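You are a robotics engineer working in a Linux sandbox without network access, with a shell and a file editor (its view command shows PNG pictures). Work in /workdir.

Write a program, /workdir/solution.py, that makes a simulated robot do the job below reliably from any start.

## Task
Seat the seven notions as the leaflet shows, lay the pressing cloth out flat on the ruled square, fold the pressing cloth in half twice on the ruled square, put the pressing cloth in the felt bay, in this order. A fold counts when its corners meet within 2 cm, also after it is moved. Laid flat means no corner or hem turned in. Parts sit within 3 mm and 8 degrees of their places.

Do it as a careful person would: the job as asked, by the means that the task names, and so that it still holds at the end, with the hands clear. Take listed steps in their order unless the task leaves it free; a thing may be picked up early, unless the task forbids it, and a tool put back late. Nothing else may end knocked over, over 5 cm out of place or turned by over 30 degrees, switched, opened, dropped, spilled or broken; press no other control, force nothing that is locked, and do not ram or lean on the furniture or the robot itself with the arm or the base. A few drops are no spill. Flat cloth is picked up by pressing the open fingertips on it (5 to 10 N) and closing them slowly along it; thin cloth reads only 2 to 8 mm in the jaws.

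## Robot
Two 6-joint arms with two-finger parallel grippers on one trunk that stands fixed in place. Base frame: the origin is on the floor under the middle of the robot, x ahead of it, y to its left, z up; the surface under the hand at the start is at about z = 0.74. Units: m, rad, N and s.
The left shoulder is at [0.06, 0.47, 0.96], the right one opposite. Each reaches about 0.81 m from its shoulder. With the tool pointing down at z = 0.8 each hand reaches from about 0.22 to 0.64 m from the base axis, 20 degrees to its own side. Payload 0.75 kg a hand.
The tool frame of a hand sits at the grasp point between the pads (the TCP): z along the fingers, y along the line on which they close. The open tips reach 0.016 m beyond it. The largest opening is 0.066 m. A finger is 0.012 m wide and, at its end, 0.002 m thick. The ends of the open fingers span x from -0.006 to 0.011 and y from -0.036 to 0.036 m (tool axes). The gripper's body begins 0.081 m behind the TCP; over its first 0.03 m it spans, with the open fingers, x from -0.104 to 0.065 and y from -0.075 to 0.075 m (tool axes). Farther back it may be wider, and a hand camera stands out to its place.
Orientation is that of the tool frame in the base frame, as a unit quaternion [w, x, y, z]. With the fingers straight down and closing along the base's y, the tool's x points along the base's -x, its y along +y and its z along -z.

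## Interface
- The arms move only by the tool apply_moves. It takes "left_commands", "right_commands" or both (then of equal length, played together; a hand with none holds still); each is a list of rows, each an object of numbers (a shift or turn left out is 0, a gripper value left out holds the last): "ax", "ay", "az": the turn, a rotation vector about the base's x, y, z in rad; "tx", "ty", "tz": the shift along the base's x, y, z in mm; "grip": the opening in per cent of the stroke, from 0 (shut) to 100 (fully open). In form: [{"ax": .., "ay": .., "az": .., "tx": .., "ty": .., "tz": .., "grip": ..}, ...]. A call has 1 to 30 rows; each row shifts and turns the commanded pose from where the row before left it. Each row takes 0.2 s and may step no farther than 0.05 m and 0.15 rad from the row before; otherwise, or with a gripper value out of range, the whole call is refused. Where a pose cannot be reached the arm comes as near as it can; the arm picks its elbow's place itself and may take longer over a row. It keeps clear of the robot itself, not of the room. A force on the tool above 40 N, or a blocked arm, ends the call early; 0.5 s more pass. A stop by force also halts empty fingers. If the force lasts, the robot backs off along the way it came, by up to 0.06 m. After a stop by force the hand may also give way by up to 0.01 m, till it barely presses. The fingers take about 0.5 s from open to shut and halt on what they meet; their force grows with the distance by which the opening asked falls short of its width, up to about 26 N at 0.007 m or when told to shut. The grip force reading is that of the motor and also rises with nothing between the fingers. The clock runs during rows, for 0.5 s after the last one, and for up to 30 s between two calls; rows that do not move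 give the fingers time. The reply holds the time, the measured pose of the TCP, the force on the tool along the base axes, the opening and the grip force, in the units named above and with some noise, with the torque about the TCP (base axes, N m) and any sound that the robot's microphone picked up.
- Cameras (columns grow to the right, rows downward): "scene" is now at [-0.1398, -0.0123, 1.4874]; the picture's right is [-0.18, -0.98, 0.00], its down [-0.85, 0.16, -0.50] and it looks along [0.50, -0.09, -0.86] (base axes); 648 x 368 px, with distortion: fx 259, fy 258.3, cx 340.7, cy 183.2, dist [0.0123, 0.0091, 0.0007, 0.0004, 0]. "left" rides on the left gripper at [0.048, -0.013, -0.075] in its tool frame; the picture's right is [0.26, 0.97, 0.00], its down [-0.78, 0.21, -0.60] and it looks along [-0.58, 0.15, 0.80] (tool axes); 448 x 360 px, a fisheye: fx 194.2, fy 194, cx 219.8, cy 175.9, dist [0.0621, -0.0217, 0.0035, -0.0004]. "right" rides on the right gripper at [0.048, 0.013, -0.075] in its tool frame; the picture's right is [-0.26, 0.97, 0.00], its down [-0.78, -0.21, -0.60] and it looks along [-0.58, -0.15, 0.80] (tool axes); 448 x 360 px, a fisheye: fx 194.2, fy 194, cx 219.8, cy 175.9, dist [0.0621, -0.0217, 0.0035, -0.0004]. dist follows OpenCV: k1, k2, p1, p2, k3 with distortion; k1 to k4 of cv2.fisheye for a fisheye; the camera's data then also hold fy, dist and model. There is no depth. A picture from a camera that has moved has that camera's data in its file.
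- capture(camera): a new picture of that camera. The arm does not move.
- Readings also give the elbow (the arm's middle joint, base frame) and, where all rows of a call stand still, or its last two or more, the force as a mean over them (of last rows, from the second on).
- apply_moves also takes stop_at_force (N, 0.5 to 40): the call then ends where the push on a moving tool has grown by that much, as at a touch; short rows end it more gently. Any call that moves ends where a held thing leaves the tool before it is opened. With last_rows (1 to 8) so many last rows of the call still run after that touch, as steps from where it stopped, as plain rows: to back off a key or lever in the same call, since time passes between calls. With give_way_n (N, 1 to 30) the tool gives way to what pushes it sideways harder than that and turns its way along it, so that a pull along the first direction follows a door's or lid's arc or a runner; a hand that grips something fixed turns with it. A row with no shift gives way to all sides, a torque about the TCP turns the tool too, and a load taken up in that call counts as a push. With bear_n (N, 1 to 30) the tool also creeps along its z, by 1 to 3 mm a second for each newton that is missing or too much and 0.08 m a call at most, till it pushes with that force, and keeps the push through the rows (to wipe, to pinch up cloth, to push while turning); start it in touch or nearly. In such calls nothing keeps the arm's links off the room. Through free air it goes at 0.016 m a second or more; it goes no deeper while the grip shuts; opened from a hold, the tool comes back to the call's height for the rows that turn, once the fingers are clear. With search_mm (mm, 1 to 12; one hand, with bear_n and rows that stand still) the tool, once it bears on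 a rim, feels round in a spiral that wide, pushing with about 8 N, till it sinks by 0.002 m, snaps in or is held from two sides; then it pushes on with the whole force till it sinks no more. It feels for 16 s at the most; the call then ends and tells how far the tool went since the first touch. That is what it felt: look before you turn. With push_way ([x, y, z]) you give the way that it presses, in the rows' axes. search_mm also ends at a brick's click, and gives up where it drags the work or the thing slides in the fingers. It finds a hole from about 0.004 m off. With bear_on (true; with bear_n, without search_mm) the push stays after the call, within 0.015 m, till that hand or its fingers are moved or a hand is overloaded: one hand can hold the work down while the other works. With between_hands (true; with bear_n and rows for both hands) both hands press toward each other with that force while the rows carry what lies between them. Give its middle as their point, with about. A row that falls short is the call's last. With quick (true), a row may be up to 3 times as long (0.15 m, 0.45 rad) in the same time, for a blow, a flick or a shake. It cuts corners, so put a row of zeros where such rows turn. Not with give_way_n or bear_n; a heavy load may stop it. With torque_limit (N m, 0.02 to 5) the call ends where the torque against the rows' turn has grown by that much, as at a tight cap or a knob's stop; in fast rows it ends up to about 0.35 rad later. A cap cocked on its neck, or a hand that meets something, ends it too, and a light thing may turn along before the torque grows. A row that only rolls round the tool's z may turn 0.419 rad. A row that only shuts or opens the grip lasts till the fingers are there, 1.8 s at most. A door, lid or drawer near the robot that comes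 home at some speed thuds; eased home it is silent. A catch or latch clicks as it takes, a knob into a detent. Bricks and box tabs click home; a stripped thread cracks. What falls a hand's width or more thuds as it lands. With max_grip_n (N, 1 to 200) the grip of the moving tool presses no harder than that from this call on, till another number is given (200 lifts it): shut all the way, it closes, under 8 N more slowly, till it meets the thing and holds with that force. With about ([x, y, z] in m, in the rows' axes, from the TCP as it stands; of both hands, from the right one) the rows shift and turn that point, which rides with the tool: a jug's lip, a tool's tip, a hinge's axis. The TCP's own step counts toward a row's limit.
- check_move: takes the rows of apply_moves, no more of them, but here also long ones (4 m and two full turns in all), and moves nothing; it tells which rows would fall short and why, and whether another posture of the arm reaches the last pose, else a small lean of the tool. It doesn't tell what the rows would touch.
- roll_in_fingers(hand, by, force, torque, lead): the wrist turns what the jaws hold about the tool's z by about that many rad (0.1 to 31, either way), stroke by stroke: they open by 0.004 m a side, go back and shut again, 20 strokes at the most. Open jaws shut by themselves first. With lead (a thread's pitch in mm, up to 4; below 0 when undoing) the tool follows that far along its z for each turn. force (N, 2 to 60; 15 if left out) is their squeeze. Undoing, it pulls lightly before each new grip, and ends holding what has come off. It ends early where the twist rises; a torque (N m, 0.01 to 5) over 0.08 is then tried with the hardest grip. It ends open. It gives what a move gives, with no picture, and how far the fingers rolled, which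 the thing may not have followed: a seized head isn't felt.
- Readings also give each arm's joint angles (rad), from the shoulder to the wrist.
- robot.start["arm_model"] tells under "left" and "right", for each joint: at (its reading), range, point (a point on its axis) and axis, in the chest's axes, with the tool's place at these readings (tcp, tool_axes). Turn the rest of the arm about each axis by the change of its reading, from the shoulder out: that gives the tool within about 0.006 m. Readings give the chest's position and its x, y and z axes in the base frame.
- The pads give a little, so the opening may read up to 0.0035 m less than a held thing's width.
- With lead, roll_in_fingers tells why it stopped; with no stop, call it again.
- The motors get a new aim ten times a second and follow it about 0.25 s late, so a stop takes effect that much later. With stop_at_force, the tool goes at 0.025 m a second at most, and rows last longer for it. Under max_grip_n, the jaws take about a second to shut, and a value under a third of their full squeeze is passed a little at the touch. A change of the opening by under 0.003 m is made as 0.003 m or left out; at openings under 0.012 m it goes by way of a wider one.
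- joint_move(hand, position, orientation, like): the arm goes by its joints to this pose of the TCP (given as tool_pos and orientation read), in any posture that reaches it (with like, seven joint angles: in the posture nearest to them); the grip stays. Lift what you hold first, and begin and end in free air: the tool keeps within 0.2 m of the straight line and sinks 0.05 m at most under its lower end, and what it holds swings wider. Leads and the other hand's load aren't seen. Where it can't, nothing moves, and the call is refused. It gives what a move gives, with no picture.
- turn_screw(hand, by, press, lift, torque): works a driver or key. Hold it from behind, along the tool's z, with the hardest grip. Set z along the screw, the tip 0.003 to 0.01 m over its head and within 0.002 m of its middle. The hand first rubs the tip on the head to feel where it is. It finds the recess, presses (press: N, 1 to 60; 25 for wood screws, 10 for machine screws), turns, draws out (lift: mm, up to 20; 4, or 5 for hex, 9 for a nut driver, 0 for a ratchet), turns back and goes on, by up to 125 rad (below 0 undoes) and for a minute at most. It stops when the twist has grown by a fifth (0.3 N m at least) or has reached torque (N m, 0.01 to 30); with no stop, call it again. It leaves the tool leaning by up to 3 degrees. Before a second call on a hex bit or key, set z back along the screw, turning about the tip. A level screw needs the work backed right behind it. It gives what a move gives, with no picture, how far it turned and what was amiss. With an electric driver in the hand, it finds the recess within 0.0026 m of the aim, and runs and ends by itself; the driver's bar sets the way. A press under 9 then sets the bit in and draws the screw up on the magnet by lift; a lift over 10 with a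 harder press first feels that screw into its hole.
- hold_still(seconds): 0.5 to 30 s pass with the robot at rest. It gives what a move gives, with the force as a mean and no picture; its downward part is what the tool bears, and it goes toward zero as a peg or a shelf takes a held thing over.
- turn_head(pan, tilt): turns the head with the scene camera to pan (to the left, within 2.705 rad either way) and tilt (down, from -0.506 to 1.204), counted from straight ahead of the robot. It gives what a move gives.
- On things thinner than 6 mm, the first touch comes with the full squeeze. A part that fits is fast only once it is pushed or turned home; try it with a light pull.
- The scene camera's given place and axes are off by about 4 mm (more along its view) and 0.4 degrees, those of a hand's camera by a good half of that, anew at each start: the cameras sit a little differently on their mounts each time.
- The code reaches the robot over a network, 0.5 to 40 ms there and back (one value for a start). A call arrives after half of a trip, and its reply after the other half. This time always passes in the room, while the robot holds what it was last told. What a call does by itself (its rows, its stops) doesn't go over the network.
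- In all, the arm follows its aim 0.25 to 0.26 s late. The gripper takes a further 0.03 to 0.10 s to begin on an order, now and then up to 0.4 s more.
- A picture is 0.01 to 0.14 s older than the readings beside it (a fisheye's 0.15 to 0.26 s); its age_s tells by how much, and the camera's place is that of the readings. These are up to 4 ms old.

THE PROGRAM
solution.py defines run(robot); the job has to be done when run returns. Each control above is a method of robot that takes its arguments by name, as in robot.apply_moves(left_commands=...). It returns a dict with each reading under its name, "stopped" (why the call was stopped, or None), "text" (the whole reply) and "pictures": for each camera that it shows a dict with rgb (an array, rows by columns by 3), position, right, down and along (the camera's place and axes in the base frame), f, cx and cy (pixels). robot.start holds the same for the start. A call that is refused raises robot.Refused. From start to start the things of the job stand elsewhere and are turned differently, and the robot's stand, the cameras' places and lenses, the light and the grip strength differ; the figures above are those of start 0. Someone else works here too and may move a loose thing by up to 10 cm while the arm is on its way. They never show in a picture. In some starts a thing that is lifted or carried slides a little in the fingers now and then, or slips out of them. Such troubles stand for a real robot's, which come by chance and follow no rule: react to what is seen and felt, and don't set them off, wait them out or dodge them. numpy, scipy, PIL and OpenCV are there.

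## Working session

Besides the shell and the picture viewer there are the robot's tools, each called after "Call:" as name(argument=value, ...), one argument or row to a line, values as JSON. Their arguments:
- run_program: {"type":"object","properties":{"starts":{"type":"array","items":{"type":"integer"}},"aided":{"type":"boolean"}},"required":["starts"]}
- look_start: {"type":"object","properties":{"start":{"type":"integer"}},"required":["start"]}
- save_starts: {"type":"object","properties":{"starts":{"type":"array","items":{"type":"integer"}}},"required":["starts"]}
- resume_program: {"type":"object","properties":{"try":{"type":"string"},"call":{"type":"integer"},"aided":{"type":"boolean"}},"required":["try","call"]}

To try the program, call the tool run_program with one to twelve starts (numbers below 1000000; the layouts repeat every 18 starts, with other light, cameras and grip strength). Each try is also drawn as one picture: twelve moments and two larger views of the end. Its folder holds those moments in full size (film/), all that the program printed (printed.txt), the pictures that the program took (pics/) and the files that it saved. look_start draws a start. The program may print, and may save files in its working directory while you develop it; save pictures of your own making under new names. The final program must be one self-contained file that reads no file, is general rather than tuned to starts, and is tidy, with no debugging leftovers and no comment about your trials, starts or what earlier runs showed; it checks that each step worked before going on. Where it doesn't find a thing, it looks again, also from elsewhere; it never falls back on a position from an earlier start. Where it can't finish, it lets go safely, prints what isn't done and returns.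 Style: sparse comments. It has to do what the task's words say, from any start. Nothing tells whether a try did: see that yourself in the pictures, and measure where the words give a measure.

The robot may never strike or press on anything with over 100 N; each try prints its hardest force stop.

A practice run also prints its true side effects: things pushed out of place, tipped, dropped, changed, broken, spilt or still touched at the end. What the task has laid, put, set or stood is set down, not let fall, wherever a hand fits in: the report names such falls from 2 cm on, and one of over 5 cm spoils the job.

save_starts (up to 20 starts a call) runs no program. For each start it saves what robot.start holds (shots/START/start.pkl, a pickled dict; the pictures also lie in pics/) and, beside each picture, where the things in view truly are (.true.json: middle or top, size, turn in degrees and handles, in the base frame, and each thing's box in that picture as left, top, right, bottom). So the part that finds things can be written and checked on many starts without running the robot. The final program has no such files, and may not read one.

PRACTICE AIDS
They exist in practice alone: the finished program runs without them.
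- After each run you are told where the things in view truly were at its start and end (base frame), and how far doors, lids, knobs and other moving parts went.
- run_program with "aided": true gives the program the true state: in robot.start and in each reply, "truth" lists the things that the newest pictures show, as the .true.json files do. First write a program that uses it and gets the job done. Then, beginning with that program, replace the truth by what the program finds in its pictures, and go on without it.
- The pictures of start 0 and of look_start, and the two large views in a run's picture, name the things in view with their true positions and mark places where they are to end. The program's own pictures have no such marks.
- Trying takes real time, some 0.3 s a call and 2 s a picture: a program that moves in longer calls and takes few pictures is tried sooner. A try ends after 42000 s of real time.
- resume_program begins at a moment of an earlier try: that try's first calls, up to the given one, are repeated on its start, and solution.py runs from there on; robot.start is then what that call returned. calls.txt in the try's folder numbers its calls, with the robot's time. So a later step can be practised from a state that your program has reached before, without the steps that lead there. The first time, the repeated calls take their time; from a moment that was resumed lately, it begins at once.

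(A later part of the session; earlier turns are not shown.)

Call:
run_program(
  starts=[0],
  aided=true,
)

```text
start 0: the program ran to its end; ended at 98 s after 63 calls; force stops 0; side effects: none; picture: runs/007_start0/film.png
truly, at the start (base frame, m): blue cotton reel middle [0.363, 0.155, 0.764], turned 179.0 degrees; red cotton reel middle [0.37, 0.352, 0.764], turned -89.0 degrees; black cotton reel middle [0.392, 0.268, 0.764], turned 78.0 degrees; tailors thimble middle [0.297, 0.219, 0.755], turned 163.0 degrees; round tape measure middle [0.281, 0.357, 0.755], turned 74.0 degrees; little pincushion middle [0.293, 0.271, 0.763], turned -150.0 degrees; chalk pen middle [0.311, 0.174, 0.776], turned 47.0 degrees; pressing cloth middle [0.52, 0.341, 0.756], its own corners [[0.473, 0.446, 0.741], [0.46, 0.3, 0.74], [0.578, 0.287, 0.741], [0.589, 0.436, 0.741]], 30% lying open; ruled square top [0.4, -0.08, 0.74], turned -90.0 degrees; felt bay top [0.475, -0.415, 0.748], turned -90.0 degrees; pink notions tray middle [0.323, 0.255, 0.746], turned -89.0 degrees; patched orange t-shirt middle [0.756, 0.321, 0.778], its own corners (two of the hem, then the upper outer ends) [[0.786, 0.298, 0.745], [0.728, 0.309, 0.745], [0.661, 0.288, 0.745], [0.806, 0.364, 0.745]], the middle of its top edge [0.721, 0.325, 0.804], 17% lying open; mending basket middle [0.745, 0.315, 0.767], turned -90.0 degrees
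truly, at the end (base frame, m): blue cotton reel middle [0.363, 0.155, 0.764], turned 179.0 degrees; red cotton reel middle [0.37, 0.352, 0.764], turned -89.0 degrees; black cotton reel middle [0.392, 0.268, 0.764], turned 78.0 degrees; tailors thimble middle [0.297, 0.219, 0.755], turned 163.0 degrees; round tape measure middle [0.281, 0.357, 0.755], turned 74.0 degrees; little pincushion middle [0.293, 0.271, 0.763], turned -150.0 degrees; chalk pen middle [0.311, 0.174, 0.776], turned 47.0 degrees; pressing cloth middle [0.499, 0.051, 0.755], its own corners [[0.428, 0.147, 0.755], [0.513, -0.031, 0.741], [0.543, 0.04, 0.748], [0.507, 0.219, 0.741]], 41% lying open; ruled square top [0.4, -0.08, 0.74], turned -90.0 degrees; felt bay top [0.475, -0.415, 0.748], turned -90.0 degrees; wooden fitting tray middle [0.41, -0.415, 0.758], turned -90.0 degrees; pink notions tray middle [0.323, 0.255, 0.746], turned -89.0 degrees; folded blue t-shirt middle [0.705, -0.47, 0.771], turned -89.0 degrees
== call 31 t 45.5 calibrated
bear [ 0.0078 -0.0032  0.0016] [-8.6  3.2  9.6] 59.7 ["left joints allow a turn about the tool's z of: [2.618, -3.491]"]
shut [ 0.0108 -0.0055  0.0021] [-5.5  3.3 11.5] 0.0023 13.0 67.6 ["left joints allow a turn about the tool's z of: [2.618, -3.491]"]
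lift 0.0023
{'name': 'pressing cloth', 'centre': [0.498, 0.05, 0.759], 'corners': [[0.406, 0.08, 0.756], [0.495, -0.074, 0.745], [0.586, 0.037, 0.75], [0.506, 0.219, 0.741]], 'top_z': 0.798, 'own_corners': [[0.422, 0.153, 0.751], [0.49, -0.031, 0.741], [0.542, 0.041, 0.75], [0.506, 0.219, 0.741]], 'lies_open': 0.41}
{'name': 'pressing cloth', 'centre': [0.499, 0.051, 0.755], 'corners': [[0.403, 0.078, 0.754], [0.506, -0.073, 0.741], [0.587, 0.036, 0.75], [0.507, 0.219, 0.741]], 'top_z': 0.798, 'own_corners': [[0.428, 0.147, 0.755], [0.513, -0.031, 0.741], [0.543, 0.04, 0.748], [0.507, 0.219, 0.741]], 'lies_open': 0.41}
== call 63 t 98.4 dragged
```

```bash
cd /workdir; python3 sheet.py 007 all 4 1 1:
```

```text
(no output)
```

View /workdir/view/a.png

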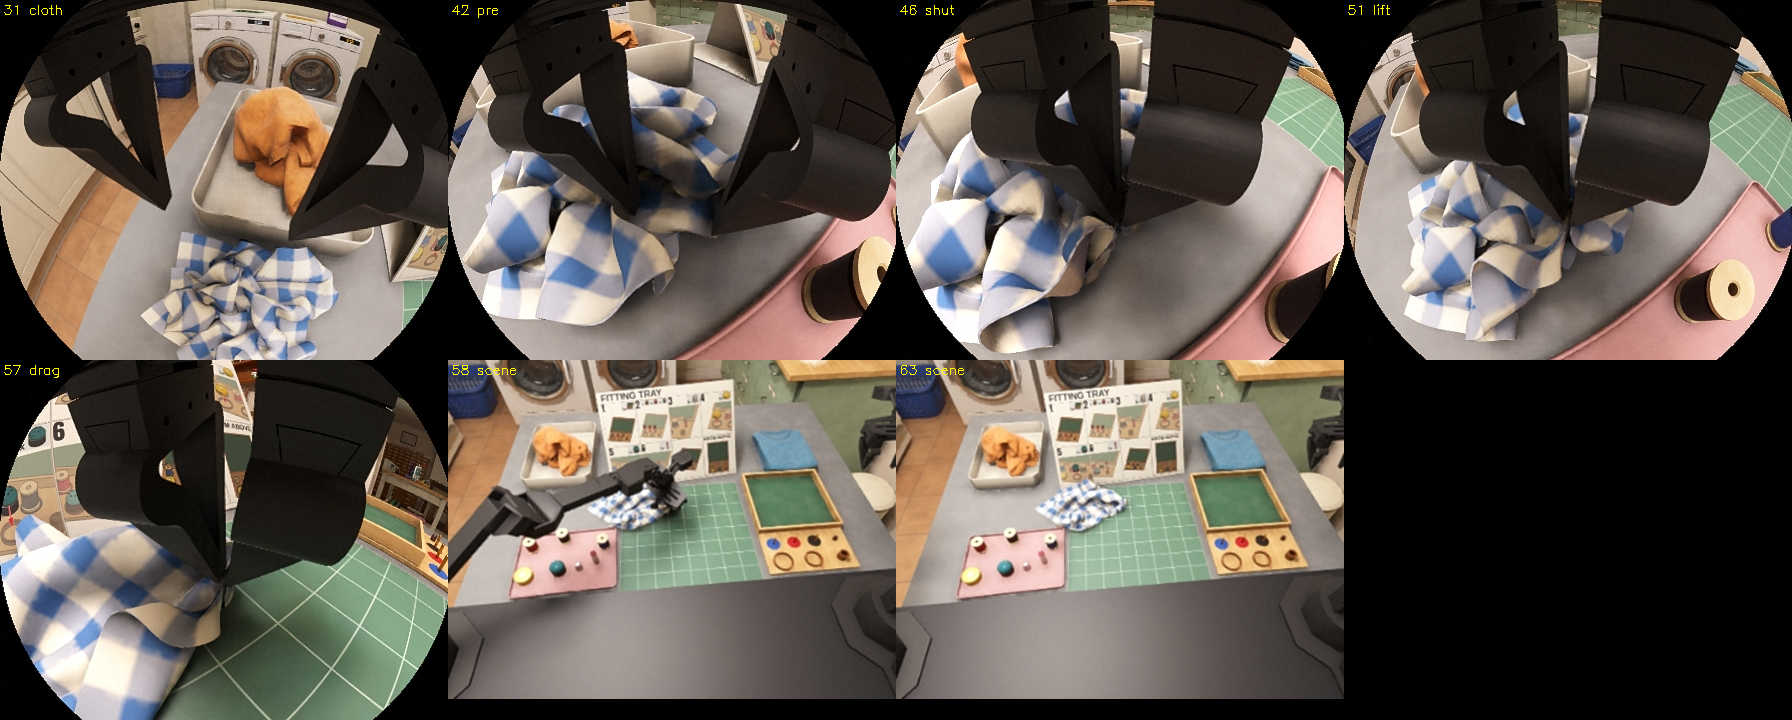

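```bash
cd /workdir; cat > common.py <<'EOF'
def pinch(rig,arm,p,yaw,width=0.04,force=6,pics=True):
    g=arm.over(at_height(p,TABLE+TIP),yaw)
    g=g.shifted(at_height(p,TABLE)-g([0,0,TIP]))
    rig.go(arm,g.shifted(UP*0.06),width=width)
    rig.go(arm,g.shifted(UP*0.006),step=0.015,within=0.002)
    if pics: keep('pre',rig.look(arm))
    rep=rig.robot.apply_moves(**{arm.name+'_commands':[{}]*4},bear_n=force,push_way=[0,0,-1]); rig.take(rep)
    print('bear',arm.pose([0,0,TIP])-at_height(p,TABLE),arm.force,rep['clock'])
    rig.grip({arm:0.0},rows=10,bear_n=force,push_way=[0,0,-1]); rep=rig.reply
    print('shut',arm.pose([0,0,TIP])-at_height(p,TABLE),arm.force,arm.width,rep[arm.name+'_grip_force'],rep['clock'])
    rig.go(arm,g.shifted(UP*0.04),step=0.01,within=0.01)
    print('lift',arm.width)
    if pics: keep('lift',rig.look(arm))
def corners(rig,tag='scene'):
    keep(tag,rig.scene()); t=rig.robot.truth['pressing cloth']; print(tag,t['own_corners'],t['lies_open'],t['top_z'])
    return np.array(t['own_corners'])+OFF
def resume(robot):
    global OFF
    rig=Rig(robot); restore(rig,STATE); keep('scene',rig.scene()); OFF=rig.mat.p-robot.truth['ruled square']['top']
    return rig,rig.left,rig.right
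def run(robot): devrun(robot,body)
EOF
cat > e3.py <<'EOF'
def body(robot):
    rig,L,R=resume(robot)
    rig.go(L,L.over([0.51,0.33,0.87],0.0)); keep('cloth',rig.look(L))
    C=np.array(robot.truth['pressing cloth']['own_corners'])+OFF
    pinch(rig,L,C[0]+[0.003,-0.016,0],np.radians(0))
    rig.go(L,Pose([0.45,0.33,1.19],tool_axes(-0.5,[0.7,-0.4])),step=0.025); corners(rig)
    rig.go(L,Pose([0.42,0.0,1.19],tool_axes(-0.9,[0.6,-0.8])),step=0.025); rig.pause(1); corners(rig)
    rig.go(R,Pose([0.36,-0.25,0.98],tool_axes(1.3,[0.15,0.7]))); keep('hang',rig.look(R))
    mark(rig,'hanging')
    rig.park(R)
    rig.go(L,Pose([0.45,-0.12,1.19],tool_axes(-0.9,[0.7,-1.0])),step=0.025)
    rig.go(L,[Pose([0.45,-0.12,1.12],tool_axes(-0.9,[0.7,-1.0])),L.over([0.3,0.12,0.85])],step=0.02); corners(rig)
EOF
cat common.py e3.py > e.py; python3 build.py e.py 007
```

```text
(no output)
```

Call:
resume_program(
  try="runs/007_start0",
  call=30,
  aided=true,
)

```text
start 0: the program ran to its end; ended at 106 s after 38 calls; force stops 0; side effects: visit cloth is still touched; picture: runs/008_start0/film.png
truly, at the start (base frame, m): blue cotton reel middle [0.363, 0.155, 0.764], turned 179.0 degrees; red cotton reel middle [0.37, 0.352, 0.764], turned -89.0 degrees; black cotton reel middle [0.392, 0.268, 0.764], turned 78.0 degrees; tailors thimble middle [0.297, 0.219, 0.755], turned 163.0 degrees; round tape measure middle [0.281, 0.357, 0.755], turned 74.0 degrees; little pincushion middle [0.293, 0.271, 0.763], turned -150.0 degrees; chalk pen middle [0.311, 0.174, 0.776], turned 47.0 degrees; pressing cloth middle [0.52, 0.341, 0.756], its own corners [[0.473, 0.446, 0.741], [0.46, 0.3, 0.74], [0.578, 0.287, 0.741], [0.589, 0.436, 0.741]], 30% lying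 open; ruled square top [0.4, -0.08, 0.74], turned -90.0 degrees; felt bay top [0.475, -0.415, 0.748], turned -90.0 degrees; pink notions tray middle [0.323, 0.255, 0.746], turned -89.0 degrees; patched orange t-shirt middle [0.756, 0.321, 0.778], its own corners (two of the hem, then the upper outer ends) [[0.786, 0.298, 0.745], [0.728, 0.309, 0.745], [0.661, 0.288, 0.745], [0.806, 0.364, 0.745]], the middle of its top edge [0.721, 0.325, 0.804], 17% lying open; mending basket middle [0.745, 0.315, 0.767], turned -90.0 degrees
truly, at the end (base frame, m): blue cotton reel middle [0.363, 0.155, 0.764], turned 179.0 degrees; red cotton reel middle [0.37, 0.352, 0.764], turned -89.0 degrees; black cotton reel middle [0.392, 0.268, 0.764], turned 78.0 degrees; tailors thimble middle [0.297, 0.219, 0.755], turned 163.0 degrees; round tape measure middle [0.281, 0.357, 0.755], turned 74.0 degrees; little pincushion middle [0.293, 0.271, 0.763], turned -150.0 degrees; chalk pen middle [0.311, 0.174, 0.776], turned 47.0 degrees; pressing cloth middle [0.376, -0.019, 0.757], its own corners [[0.314, 0.107, 0.832], [0.428, -0.007, 0.769], [0.442, -0.207, 0.741], [0.406, 0.034, 0.741]], 45% lying open; ruled square top [0.4, -0.08, 0.74], turned -90.0 degrees; felt bay top [0.475, -0.415, 0.748], turned -90.0 degrees; pink notions tray middle [0.323, 0.255, 0.746], turned -89.0 degrees; wooden fitting tray middle [0.41, -0.415, 0.758], turned -90.0 degrees; leaflet middle [0.691, -0.06, 0.873], turned -84.0 degrees; folded blue t-shirt middle [0.705, -0.47, 0.771], turned -89.0 degrees
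bear [ 0.0033 -0.0001  0.001 ] [-8.8  1.9 14.4] 58.5
shut [ 0.0059 -0.0034  0.001 ] [-3.1 -0.9 11.5] 0.0017 8.5 66.0
lift 0.0017
scene [[0.475, 0.316, 1.185], [0.513, 0.358, 0.932], [0.448, 0.27, 0.789], [0.478, 0.397, 0.927]] 0.15 1.186
scene [[0.442, -0.019, 1.193], [0.483, 0.009, 0.935], [0.405, -0.064, 0.798], [0.452, 0.054, 0.936]] 0.15 1.195
== call 32 t 91.2 hanging
scene [[0.314, 0.107, 0.832], [0.428, -0.007, 0.769], [0.442, -0.207, 0.741], [0.406, 0.034, 0.741]] 0.45 0.837
```

```bash
cd /workdir; python3 sheet.py 008 all 4 1 1:; python3 -c "
from dev import *
V=views('008'); v=V[1]
im=topview(v,(0.42,0.63),(0.22,0.48),0.0004,0.745)
show('b',im)"
```

```text
(no output)
```

View /workdir/view/a.png

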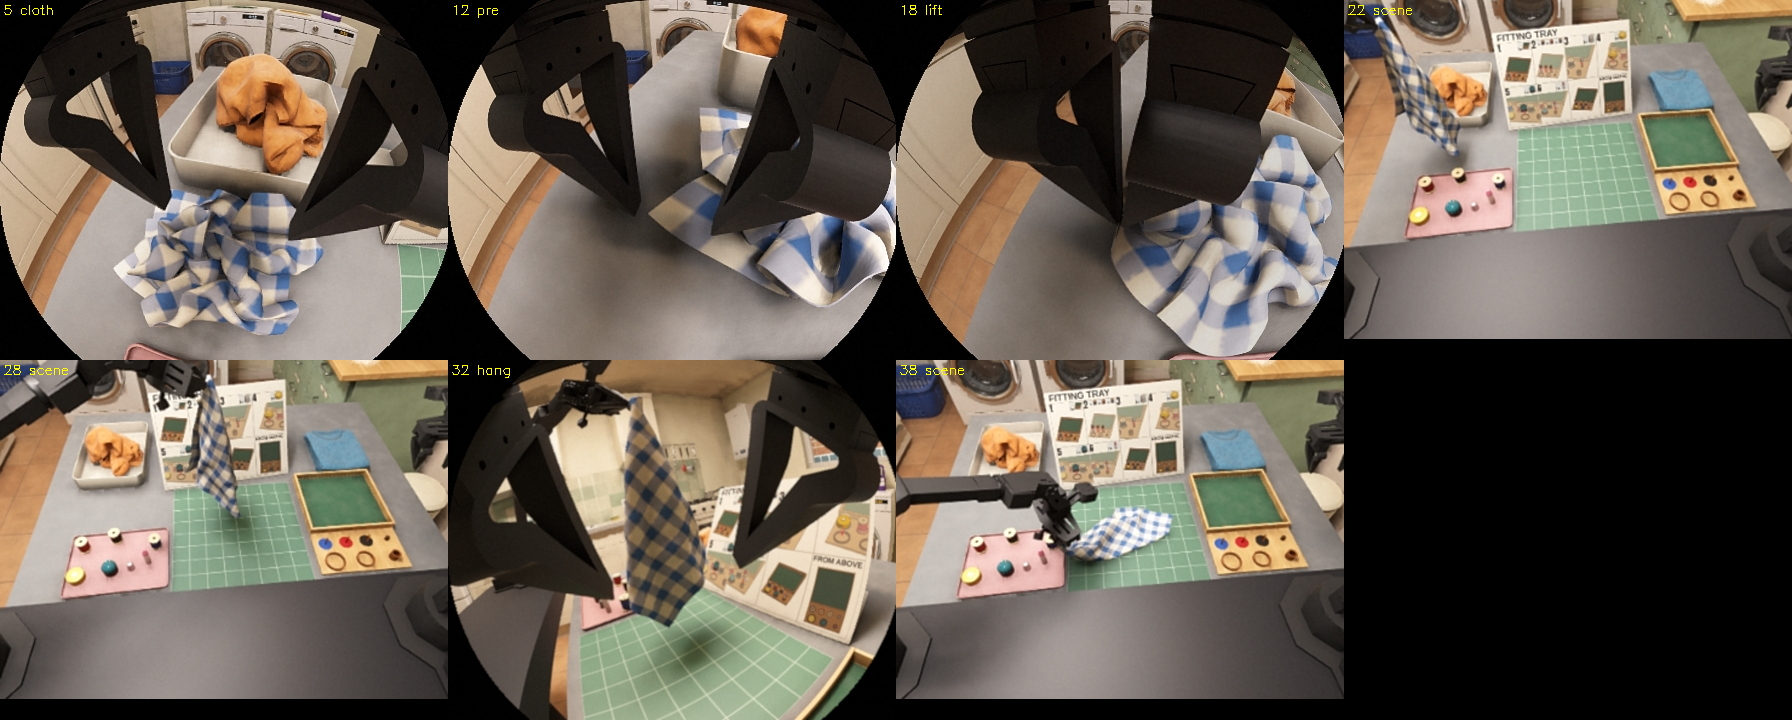

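View /workdir/view/b.png

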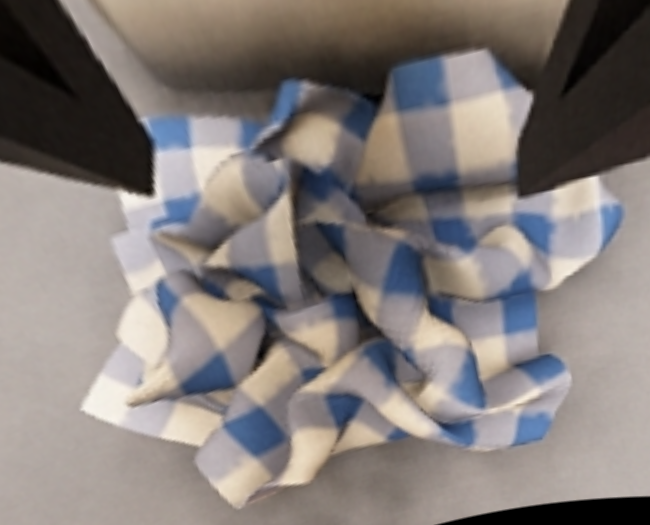

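```bash
cd /workdir; cat > e4.py <<'EOF'
def body(robot):
    rig,L,R=resume(robot)
    rig.go(L,L.over([0.51,0.33,0.87],0.0)); keep('cloth',rig.look(L))
    C=np.array(robot.truth['pressing cloth']['own_corners'])+OFF
    pinch(rig,L,np.array([0.535,0.275,TABLE])+OFF,np.radians(-10),width=0.05)
    rig.go(L,[L.over([0.5,0.1,0.78]),L.over([0.38,-0.13,0.78])],step=0.015)
    rig.go(L,L.over([0.38,-0.13,0.765]),step=0.015); rig.grip({L:0.05},3)
    rig.park(L); C=corners(rig)
    rig.go(R,R.over([0.38,-0.03,0.96])); keep('top',look_on_mat(rig,R)); rig.park(R)
    mark(rig,'dragged')
EOF
cat common.py e4.py > e.py; python3 build.py e.py 007
```

```text
(no output)
```

Call:
resume_program(
  try="runs/007_start0",
  call=30,
  aided=true,
)

```text
start 0: the program ran to its end; ended at 101 s after 26 calls; force stops 0; side effects: none; picture: runs/009_start0/film.png
truly, at the start (base frame, m): blue cotton reel middle [0.363, 0.155, 0.764], turned 179.0 degrees; red cotton reel middle [0.37, 0.352, 0.764], turned -89.0 degrees; black cotton reel middle [0.392, 0.268, 0.764], turned 78.0 degrees; tailors thimble middle [0.297, 0.219, 0.755], turned 163.0 degrees; round tape measure middle [0.281, 0.357, 0.755], turned 74.0 degrees; little pincushion middle [0.293, 0.271, 0.763], turned -150.0 degrees; chalk pen middle [0.311, 0.174, 0.776], turned 47.0 degrees; pressing cloth middle [0.52, 0.341, 0.756], its own corners [[0.473, 0.446, 0.741], [0.46, 0.3, 0.74], [0.578, 0.287, 0.741], [0.589, 0.436, 0.741]], 30% lying open; ruled square top [0.4, -0.08, 0.74], turned -90.0 degrees; felt bay top [0.475, -0.415, 0.748], turned -90.0 degrees; pink notions tray middle [0.323, 0.255, 0.746], turned -89.0 degrees; patched orange t-shirt middle [0.756, 0.321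, 0.778], its own corners (two of the hem, then the upper outer ends) [[0.786, 0.298, 0.745], [0.728, 0.309, 0.745], [0.661, 0.288, 0.745], [0.806, 0.364, 0.745]], the middle of its top edge [0.721, 0.325, 0.804], 17% lying open; mending basket middle [0.745, 0.315, 0.767], turned -90.0 degrees
truly, at the end (base frame, m): blue cotton reel middle [0.363, 0.155, 0.764], turned 179.0 degrees; red cotton reel middle [0.37, 0.352, 0.764], turned -89.0 degrees; black cotton reel middle [0.392, 0.268, 0.764], turned 78.0 degrees; tailors thimble middle [0.297, 0.219, 0.755], turned 163.0 degrees; round tape measure middle [0.281, 0.357, 0.755], turned 74.0 degrees; little pincushion middle [0.293, 0.271, 0.763], turned -150.0 degrees; chalk pen middle [0.311, 0.174, 0.776], turned 47.0 degrees; pressing cloth middle [0.427, -0.049, 0.75], its own corners [[0.484, 0.13, 0.741], [0.376, -0.039, 0.741], [0.406, -0.199, 0.741], [0.569, -0.005, 0.741]], 55% lying open; ruled square top [0.4, -0.08, 0.74], turned -90.0 degrees; felt bay top [0.475, -0.415, 0.748], turned -90.0 degrees; wooden fitting tray middle [0.41, -0.415, 0.758], turned -90.0 degrees; pink notions tray middle [0.323, 0.255, 0.746], turned -89.0 degrees; folded blue t-shirt middle [0.705, -0.47, 0.771], turned -89.0 degrees
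bear [-0.0004 -0.0013  0.0011] [-9.3  4.7 11.5] 55.8
shut [ 0.0019 -0.0043  0.0011] [-7.9  3.7 10. ] 0.0049 4.6 63.3
lift 0.0026
scene [[0.484, 0.13, 0.741], [0.376, -0.039, 0.741], [0.406, -0.199, 0.741], [0.569, -0.005, 0.741]] 0.55 0.786
== call 26 t 100.8 dragged
```

```bash
cd /workdir; python3 sheet.py 009 all 5 0.85 2:
```

```text
(no output)
```

View /workdir/view/a.png

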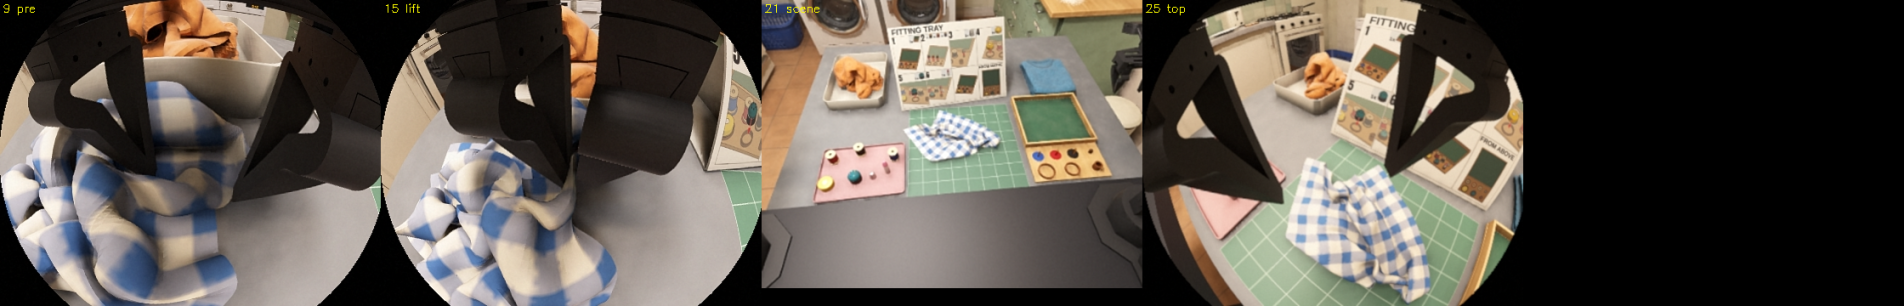

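```bash
cd /workdir; cat > e5.py <<'EOF'
def body(robot):
    rig,L,R=resume(robot)
    C=corners(rig); c=C.mean(0); m=rig.mat.p
    pinch(rig,L,C[3]+unit(c-C[3])*0.016,None)
    rig.go(L,L.over([0.48,0.06,0.80]),step=0.015)
    C=corners(rig)
    pinch(rig,R,C[2]+unit(c-C[2])*0.016,None)
    def both(x,z,half=0.127,lean=0):
        out={}
        for a in (L,R):
            p=np.array([m[0]+x,m[1]+a.side*half,z]); g=a.over(p)
            out[a]=g
        return out
    def path(pts,step):
        P=[both(*p) for p in pts]; return rig.move({a:[q[a] for q in P] for a in (L,R)},step=step)
    path([(0.05,0.85,0.11),(0.08,1.06)],0.02); rig.settle(both(0.08,1.06),0.004); rig.pause(1); corners(rig,'hang'); print(L.width,R.width)
    mark(rig,'hanging')
    path([(0.14,1.06),(0.14,1.03)],0.015); corners(rig,'far')
    path([(0.02,0.92)],0.015); corners(rig,'half')
    path([(-0.08,0.80),(-0.128,0.765)],0.015); rig.settle(both(-0.128,0.765),0.003); corners(rig,'down'); keep('L',rig.look(L)); keep('R',rig.look(R))
    rig.grip({L:0.04,R:0.04},5)
    rig.park(L,R); corners(rig)
    rig.go(R,R.over([m[0],m[1],0.98],0.0)); keep('top',look_on_mat(rig,R)); rig.park(R)
    mark(rig,'laid')
EOF
cat common.py e5.py > e.py; python3 build.py e.py 009
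```

```text
(no output)
```

Call:
resume_program(
  try="runs/009_start0",
  call=56,
  aided=true,
)

```text
start 0: the program ran to its end; ended at 198 s after 59 calls; force stops 0; side effects: none; picture: runs/010_start0/film.png
truly, at the start (base frame, m): blue cotton reel middle [0.363, 0.155, 0.764], turned 179.0 degrees; red cotton reel middle [0.37, 0.352, 0.764], turned -89.0 degrees; black cotton reel middle [0.392, 0.268, 0.764], turned 78.0 degrees; tailors thimble middle [0.297, 0.219, 0.755], turned 163.0 degrees; round tape measure middle [0.281, 0.357, 0.755], turned 74.0 degrees; little pincushion middle [0.293, 0.271, 0.763], turned -150.0 degrees; chalk pen middle [0.311, 0.174, 0.776], turned 47.0 degrees; pressing cloth middle [0.52, 0.341, 0.756], its own corners [[0.473, 0.446, 0.741], [0.46, 0.3, 0.74], [0.578, 0.287, 0.741], [0.589, 0.436, 0.741]], 30% lying open; ruled square top [0.4, -0.08, 0.74], turned -90.0 degrees; felt bay top [0.475, -0.415, 0.748], turned -90.0 degrees; pink notions tray middle [0.323, 0.255, 0.746], turned -89.0 degrees; patched orange t-shirt middle [0.756, 0.321, 0.778], its own corners (two of the hem, then the upper outer ends) [[0.786, 0.298, 0.745], [0.728, 0.309, 0.745], [0.661, 0.288, 0.745], [0.806, 0.364, 0.745]], the middle of its top edge [0.721, 0.325, 0.804], 17% lying open; mending basket middle [0.745, 0.315, 0.767], turned -90.0 degrees
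truly, at the end (base frame, m): blue cotton reel middle [0.363, 0.155, 0.764], turned 179.0 degrees; red cotton reel middle [0.37, 0.352, 0.764], turned -89.0 degrees; black cotton reel middle [0.392, 0.268, 0.764], turned 78.0 degrees; tailors thimble middle [0.297, 0.219, 0.755], turned 163.0 degrees; round tape measure middle [0.281, 0.357, 0.755], turned 74.0 degrees; little pincushion middle [0.293, 0.271, 0.763], turned -150.0 degrees; chalk pen middle [0.311, 0.174, 0.776], turned 47.0 degrees; pressing cloth middle [0.343, -0.094, 0.743], its own corners [[0.471, 0.068, 0.741], [0.452, -0.192, 0.741], [0.272, -0.231, 0.743], [0.289, 0.031, 0.743]], 77% lying open; ruled square top [0.4, -0.08, 0.74], turned -90.0 degrees; felt bay top [0.475, -0.415, 0.748], turned -90.0 degrees; wooden fitting tray middle [0.41, -0.415, 0.758], turned -90.0 degrees; pink notions tray middle [0.323, 0.255, 0.746], turned -89.0 degrees
scene [[0.484, 0.13, 0.741], [0.376, -0.039, 0.741], [0.406, -0.199, 0.741], [0.569, -0.005, 0.741]] 0.55 0.786
bear [ 0.0023 -0.0031  0.0038] [-8.3  9.8  7.6] 112.5
shut [ 0.0021 -0.0089  0.0042] [-8.9  8.8 10.5] 0.0017 25.6 116.4
lift 0.0017
scene [[0.482, 0.136, 0.741], [0.377, -0.039, 0.741], [0.474, -0.192, 0.741], [0.489, 0.053, 0.779]] 0.49 0.801
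bear [0.0033 0.0026 0.0045] [-6.1 -3.7  3.9] 136.6
shut [0.007  0.0062 0.0012] [-6.7 -4.2  9.7] 0.0029 12.9 145.5
lift 0.0026
hang [[0.45, 0.056, 0.786], [0.456, -0.212, 0.816], [0.468, -0.211, 1.045], [0.485, 0.039, 1.041]] 0.16 1.054
0.0017 0.0026
== call 36 t 158.6 hanging
far [[0.513, 0.055, 0.757], [0.517, -0.214, 0.787], [0.529, -0.213, 1.018], [0.546, 0.037, 1.018]] 0.16 1.031
half [[0.494, 0.066, 0.741], [0.455, -0.191, 0.741], [0.404, -0.21, 0.909], [0.415, 0.043, 0.903]] 0.33 0.923
down [[0.475, 0.069, 0.741], [0.452, -0.191, 0.741], [0.264, -0.216, 0.752], [0.27, 0.044, 0.744]] 0.77 0.765
   [call 50 stop] None ["left hand out of reach, approached as far as the arm can: row 1 (row 1: the arm can't take that pose from this posture; short by 0.0 m and 0.087 rad)", "right hand out of reach, approached as far as the arm can: row 1 (row 1: the arm can't take that pose from this posture; short by 0.0 m and 0.07 rad)"]
scene [[0.471, 0.068, 0.741], [0.452, -0.192, 0.741], [0.272, -0.231, 0.743], [0.289, 0.031, 0.743]] 0.77 0.756
== call 59 t 197.7 laid
```

```bash
cd /workdir; tail -3 runs/009_start0/calls.txt; python3 sheet.py 010 all 5 0.85 1:
```

```text
54 96.6 s hold_still
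55 96.6 s capture
56 100.8 s apply_moves
```

View /workdir/view/a.png

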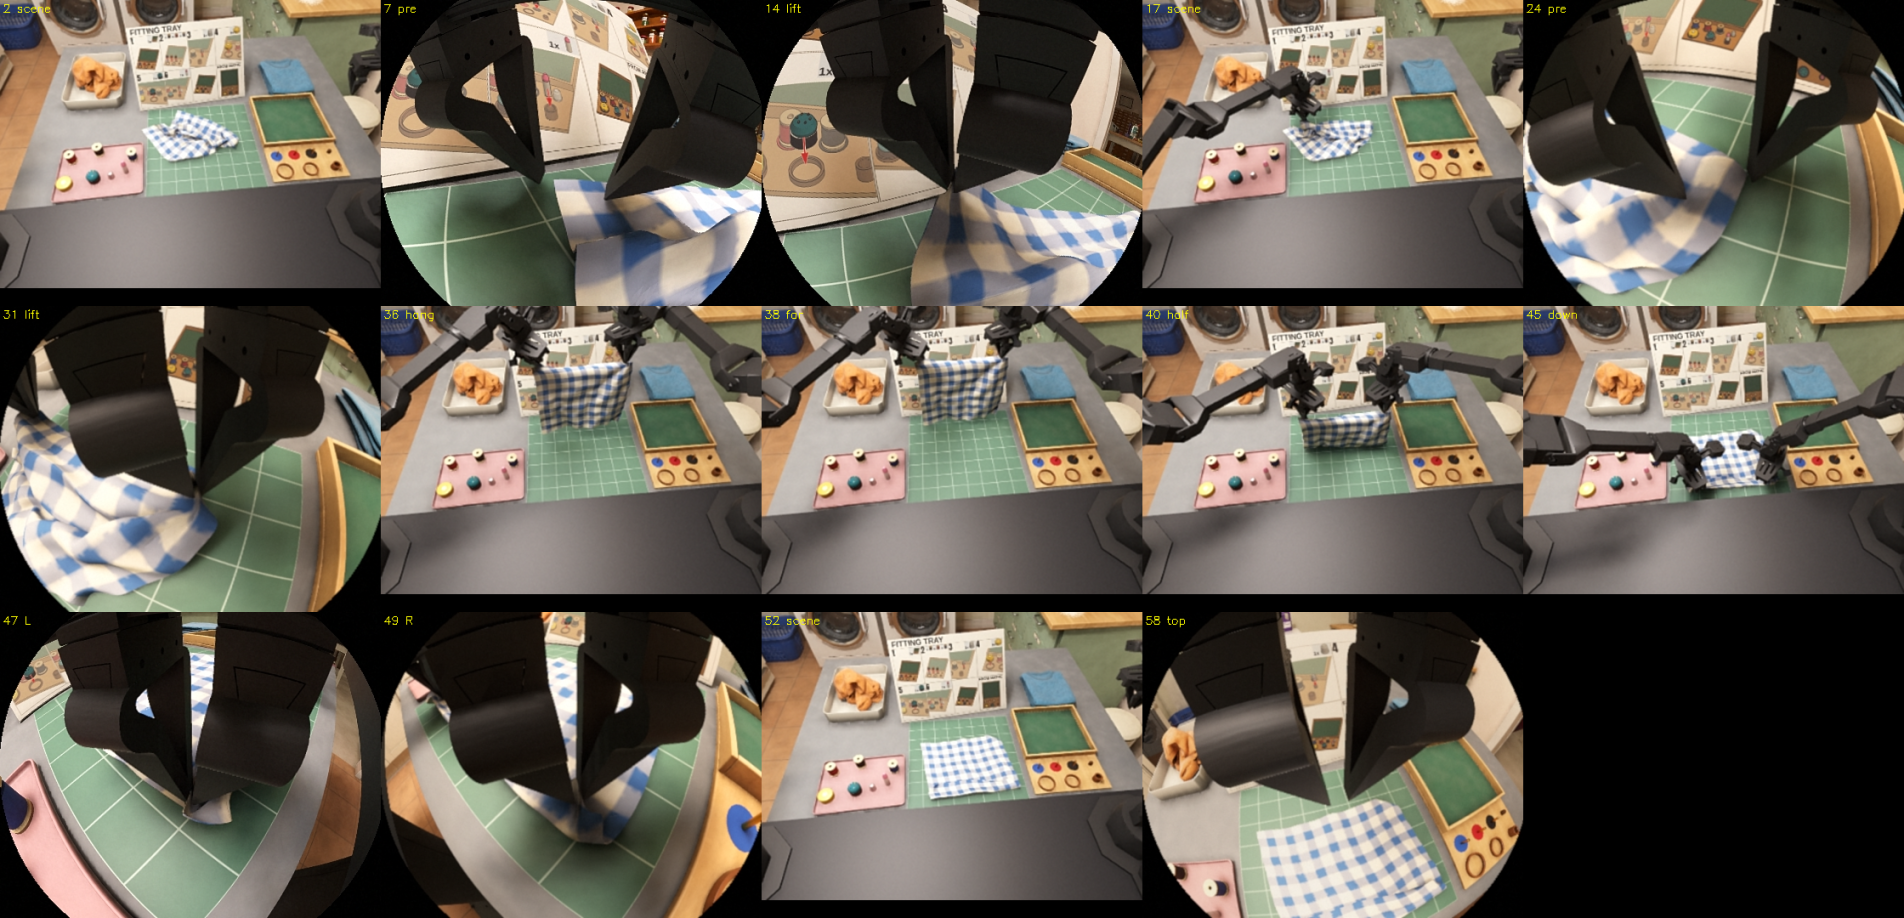

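```bash
cd /workdir; sed -n '98,108p' runs/010_start0/calls.txt; cat > e6.py <<'EOF'
def body(robot):
    rig,L,R=resume(robot)
    print(L.q,R.q,L.reading.p,R.reading.p)
    print(robot.check_move(left_commands=[{'grip':30}],right_commands=[{'grip':30}])['text'])
    print(robot.check_move(left_commands=[{'grip':30}])['text'])
    print(robot.apply_moves(left_commands=[{'grip':10},{'grip':30},{'grip':60}],right_commands=[{'grip':10},{'grip':30},{'grip':60}])['text'])
EOF
cat common.py e6.py > e.py; python3 build.py e.py 010; python3 -c "
from dev import *
v=views('010')[-1]
show('b',topview(v,(0.2,0.56),(-0.28,0.12),0.0006))"
```

```text
98 170.4 s apply_moves
99 171.1 s apply_moves
100 171.8 s apply_moves
101 171.8 s capture
102 172.9 s hold_still
103 172.9 s capture
104 173.9 s hold_still
105 173.9 s capture
106 180.5 s apply_moves
107 185.7 s apply_moves
108 185.7 s capture
```

Call:
resume_program(
  try="runs/010_start0",
  call=104,
  aided=true,
)

```text
start 0: the program ran to its end; ended at 181 s after 4 calls; force stops 0; side effects: visit cloth is still touched; picture: runs/011_start0/film.png
truly, at the start (base frame, m): blue cotton reel middle [0.363, 0.155, 0.764], turned 179.0 degrees; red cotton reel middle [0.37, 0.352, 0.764], turned -89.0 degrees; black cotton reel middle [0.392, 0.268, 0.764], turned 78.0 degrees; tailors thimble middle [0.297, 0.219, 0.755], turned 163.0 degrees; round tape measure middle [0.281, 0.357, 0.755], turned 74.0 degrees; little pincushion middle [0.293, 0.271, 0.763], turned -150.0 degrees; chalk pen middle [0.311, 0.174, 0.776], turned 47.0 degrees; pressing cloth middle [0.52, 0.341, 0.756], its own corners [[0.473, 0.446, 0.741], [0.46, 0.3, 0.74], [0.578, 0.287, 0.741], [0.589, 0.436, 0.741]],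 30% lying open; ruled square top [0.4, -0.08, 0.74], turned -90.0 degrees; felt bay top [0.475, -0.415, 0.748], turned -90.0 degrees; pink notions tray middle [0.323, 0.255, 0.746], turned -89.0 degrees; patched orange t-shirt middle [0.756, 0.321, 0.778], its own corners (two of the hem, then the upper outer ends) [[0.786, 0.298, 0.745], [0.728, 0.309, 0.745], [0.661, 0.288, 0.745], [0.806, 0.364, 0.745]], the middle of its top edge [0.721, 0.325, 0.804], 17% lying open; mending basket middle [0.745, 0.315, 0.767], turned -90.0 degrees
truly, at the end (base frame, m): blue cotton reel middle [0.363, 0.155, 0.764], turned 179.0 degrees; red cotton reel middle [0.37, 0.352, 0.764], turned -89.0 degrees; black cotton reel middle [0.392, 0.268, 0.764], turned 78.0 degrees; tailors thimble middle [0.297, 0.219, 0.755], turned 163.0 degrees; round tape measure middle [0.281, 0.357, 0.755], turned 74.0 degrees; little pincushion middle [0.293, 0.271, 0.763], turned -150.0 degrees; chalk pen middle [0.311, 0.174, 0.776], turned 47.0 degrees; pressing cloth middle [0.341, -0.086, 0.743], its own corners [[0.476, 0.069, 0.741], [0.452, -0.191, 0.741], [0.262, -0.211, 0.751], [0.272, 0.037, 0.748]], 78% lying open; ruled square top [0.4, -0.08, 0.74], turned -90.0 degrees; pink notions tray middle [0.323, 0.255, 0.746], turned -89.0 degrees; wooden fitting tray middle [0.41, -0.415, 0.758], turned -90.0 degrees; leaflet middle [0.691, -0.06, 0.873], turned -84.0 degrees
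[ 1.126   0.6991  1.5397  0.0002  0.8589 -0.0038] [ 0.8886  0.3985  2.1507  0.0327  0.5794 -0.1087] [0.2681 0.034  0.7659] [ 0.2728 -0.2027  0.7648]
every row is in reach
every row is in reach
   [call 4 stop] None ["left hand out of reach, approached as far as the arm can: row 1 (row 1: the arm can't take that pose from this posture; short by 0.0 m and 0.087 rad)", "right hand out of reach, approached as far as the arm can: row 1 (row 1: the arm can't take that pose from this posture; short by 0.0 m and 0.07 rad)"]
clock: 180.5
left_tool_pos: [0.2668, 0.0293, 0.7679]
left_orientation: [0.023, 0.536, 0.844, -0.014]
left_force: [0.2, -0.3, 0.0]
left_mean force: [0.74, -0.73, -0.04]
left_torque: [0.0, 0.03, -0.02]
left_grip_width: 0.0058
left_grip_force: 0.1
left_joint angles: [1.133, 0.7, 0.0, 1.531, 0.0, 0.859, -0.002]
left_elbow: [0.1612, 0.2539, 1.1512]
left hand out of reach, approached as far as the arm can: row 1 (row 1: the arm can't take that pose from this posture; short by 0.0 m and 0.087 rad)
right_tool_pos: [0.272, -0.1987, 0.7653]
right_orientation: [0.007, -0.465, 0.885, 0.017]
right_force: [-0.8, -0.8, 0.4]
right_mean force: [-1.45, -0.79, 0.35]
right_torque: [0.09, -0.01, -0.15]
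right_grip_width: 0.007
right_grip_force: 0.1
right_joint angles: [0.892, 0.398, 0.0, 2.149, 0.045, 0.569, -0.113]
right_elbow: [0.1669, -0.3369, 1.213]
right hand out of reach, approached as far as the arm can: row 1 (row 1: the arm can't take that pose from this posture; short by 0.0 m and 0.07 rad)
left joints allow a turn about the tool's z of: [2.967, -2.967]
right joints allow a turn about the tool's z of: [3.142, -2.967]
chest position: [0.0002, 0.0, 0.9599]
chest axes: [[1.0, 0.0, 0.0], [0.0, 1.0, 0.0], [0.0, 0.0, 1.0]]
head pan, tilt: [-0.098, 0.899]
```

View /workdir/view/b.png

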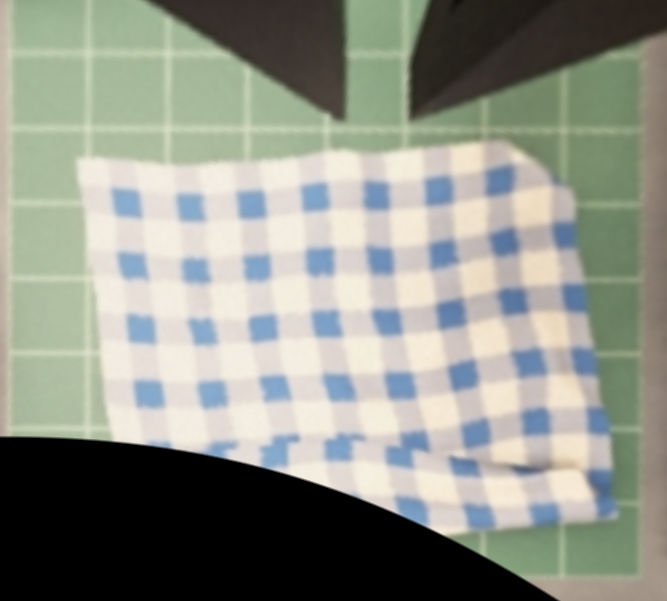

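```bash
cd /workdir; cat > e6.py <<'EOF'
def body(robot):
    rig,L,R=resume(robot)
    def t(**k):
        r=robot.apply_moves(**k); print(k,r['clock'],r['left_tool_pos'],r['right_tool_pos'],r['left_grip_width'],r['right_grip_width'],r['left_force'],r['right_force'])
    t(left_commands=[{}],right_commands=[{}])
    t(left_commands=[{'grip':10},{'grip':30},{'grip':60}])
    t(right_commands=[{'grip':10},{'grip':30},{'grip':60}])
    t(left_commands=[{'grip':70},{'grip':80}],right_commands=[{'grip':70},{'grip':80}])
    t(left_commands=[{'grip':70,'tz':1},{'grip':60,'tz':1}],right_commands=[{'grip':70,'tz':1},{'grip':60,'tz':1}])
EOF
cat common.py e6.py > e.py; python3 build.py e.py 010
```

```text
(no output)
```

Call:
resume_program(
  try="runs/010_start0",
  call=104,
  aided=true,
)

```text
start 0: the program ran to its end; ended at 179 s after 6 calls; force stops 0; side effects: visit cloth is still touched; picture: runs/012_start0/film.png
truly, at the start (base frame, m): blue cotton reel middle [0.363, 0.155, 0.764], turned 179.0 degrees; red cotton reel middle [0.37, 0.352, 0.764], turned -89.0 degrees; black cotton reel middle [0.392, 0.268, 0.764], turned 78.0 degrees; tailors thimble middle [0.297, 0.219, 0.755], turned 163.0 degrees; round tape measure middle [0.281, 0.357, 0.755], turned 74.0 degrees; little pincushion middle [0.293, 0.271, 0.763], turned -150.0 degrees; chalk pen middle [0.311, 0.174, 0.776], turned 47.0 degrees; pressing cloth middle [0.52, 0.341, 0.756], its own corners [[0.473, 0.446, 0.741], [0.46, 0.3, 0.74], [0.578, 0.287, 0.741], [0.589, 0.436, 0.741]], 30% lying open; ruled square top [0.4, -0.08, 0.74], turned -90.0 degrees; felt bay top [0.475, -0.415, 0.748], turned -90.0 degrees; pink notions tray middle [0.323, 0.255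, 0.746], turned -89.0 degrees; patched orange t-shirt middle [0.756, 0.321, 0.778], its own corners (two of the hem, then the upper outer ends) [[0.786, 0.298, 0.745], [0.728, 0.309, 0.745], [0.661, 0.288, 0.745], [0.806, 0.364, 0.745]], the middle of its top edge [0.721, 0.325, 0.804], 17% lying open; mending basket middle [0.745, 0.315, 0.767], turned -90.0 degrees
truly, at the end (base frame, m): blue cotton reel middle [0.363, 0.155, 0.764], turned 179.0 degrees; red cotton reel middle [0.37, 0.352, 0.764], turned -89.0 degrees; black cotton reel middle [0.392, 0.268, 0.764], turned 78.0 degrees; tailors thimble middle [0.297, 0.219, 0.755], turned 163.0 degrees; round tape measure middle [0.281, 0.357, 0.755], turned 74.0 degrees; little pincushion middle [0.293, 0.271, 0.763], turned -150.0 degrees; chalk pen middle [0.311, 0.174, 0.776], turned 47.0 degrees; pressing cloth middle [0.332, -0.101, 0.743], its own corners [[0.459, 0.064, 0.741], [0.442, -0.201, 0.741], [0.251, -0.227, 0.748], [0.284, 0.014, 0.744]], 77% lying open; ruled square top [0.4, -0.08, 0.74], turned -90.0 degrees; felt bay top [0.475, -0.415, 0.748], turned -90.0 degrees; pink notions tray middle [0.323, 0.255, 0.746], turned -89.0 degrees; wooden fitting tray middle [0.41, -0.415, 0.758], turned -90.0 degrees; leaflet middle [0.691, -0.06, 0.873], turned -84.0 degrees
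{'left_commands': [{}], 'right_commands': [{}]} 174.7 [0.2681, 0.0341, 0.7661] [0.2728, -0.2027, 0.7648] 0.0017 0.0026 [-4.2, -5.7, 1.2] [0.7, 18.3, -4.2]
   [call 3 stop] None ["left hand out of reach, approached as far as the arm can: row 1 (row 1: the arm can't take that pose from this posture; short by 0.0 m and 0.07 rad)"]
{'left_commands': [{'grip': 10}, {'grip': 30}, {'grip': 60}]} 176.3 [0.2673, 0.0303, 0.7678] [0.2771, -0.2217, 0.7619] 0.0055 0.0026 [2.4, -5.7, 0.1] [2.3, 2.7, 1.1]
{'right_commands': [{'grip': 10}, {'grip': 30}, {'grip': 60}]} 177.4 [0.2673, 0.0306, 0.7677] [0.2769, -0.2236, 0.7615] 0.0055 0.04 [1.5, -4.9, 0.2] [2.1, 1.2, -0.6]
{'left_commands': [{'grip': 70}, {'grip': 80}], 'right_commands': [{'grip': 70}, {'grip': 80}]} 178.5 [0.2669, 0.0308, 0.7673] [0.2754, -0.2241, 0.7617] 0.0525 0.0531 [2.0, -7.1, -0.5] [-1.4, 0.0, 1.1]
{'left_commands': [{'grip': 70, 'tz': 1}, {'grip': 60, 'tz': 1}], 'right_commands': [{'grip': 70, 'tz': 1}, {'grip': 60, 'tz': 1}]} 179.5 [0.2737, 0.048, 0.7569] [0.2749, -0.2242, 0.7617] 0.0391 0.04 [3.2, -13.5, 0.1] [1.5, 1.8, -2.7]
```

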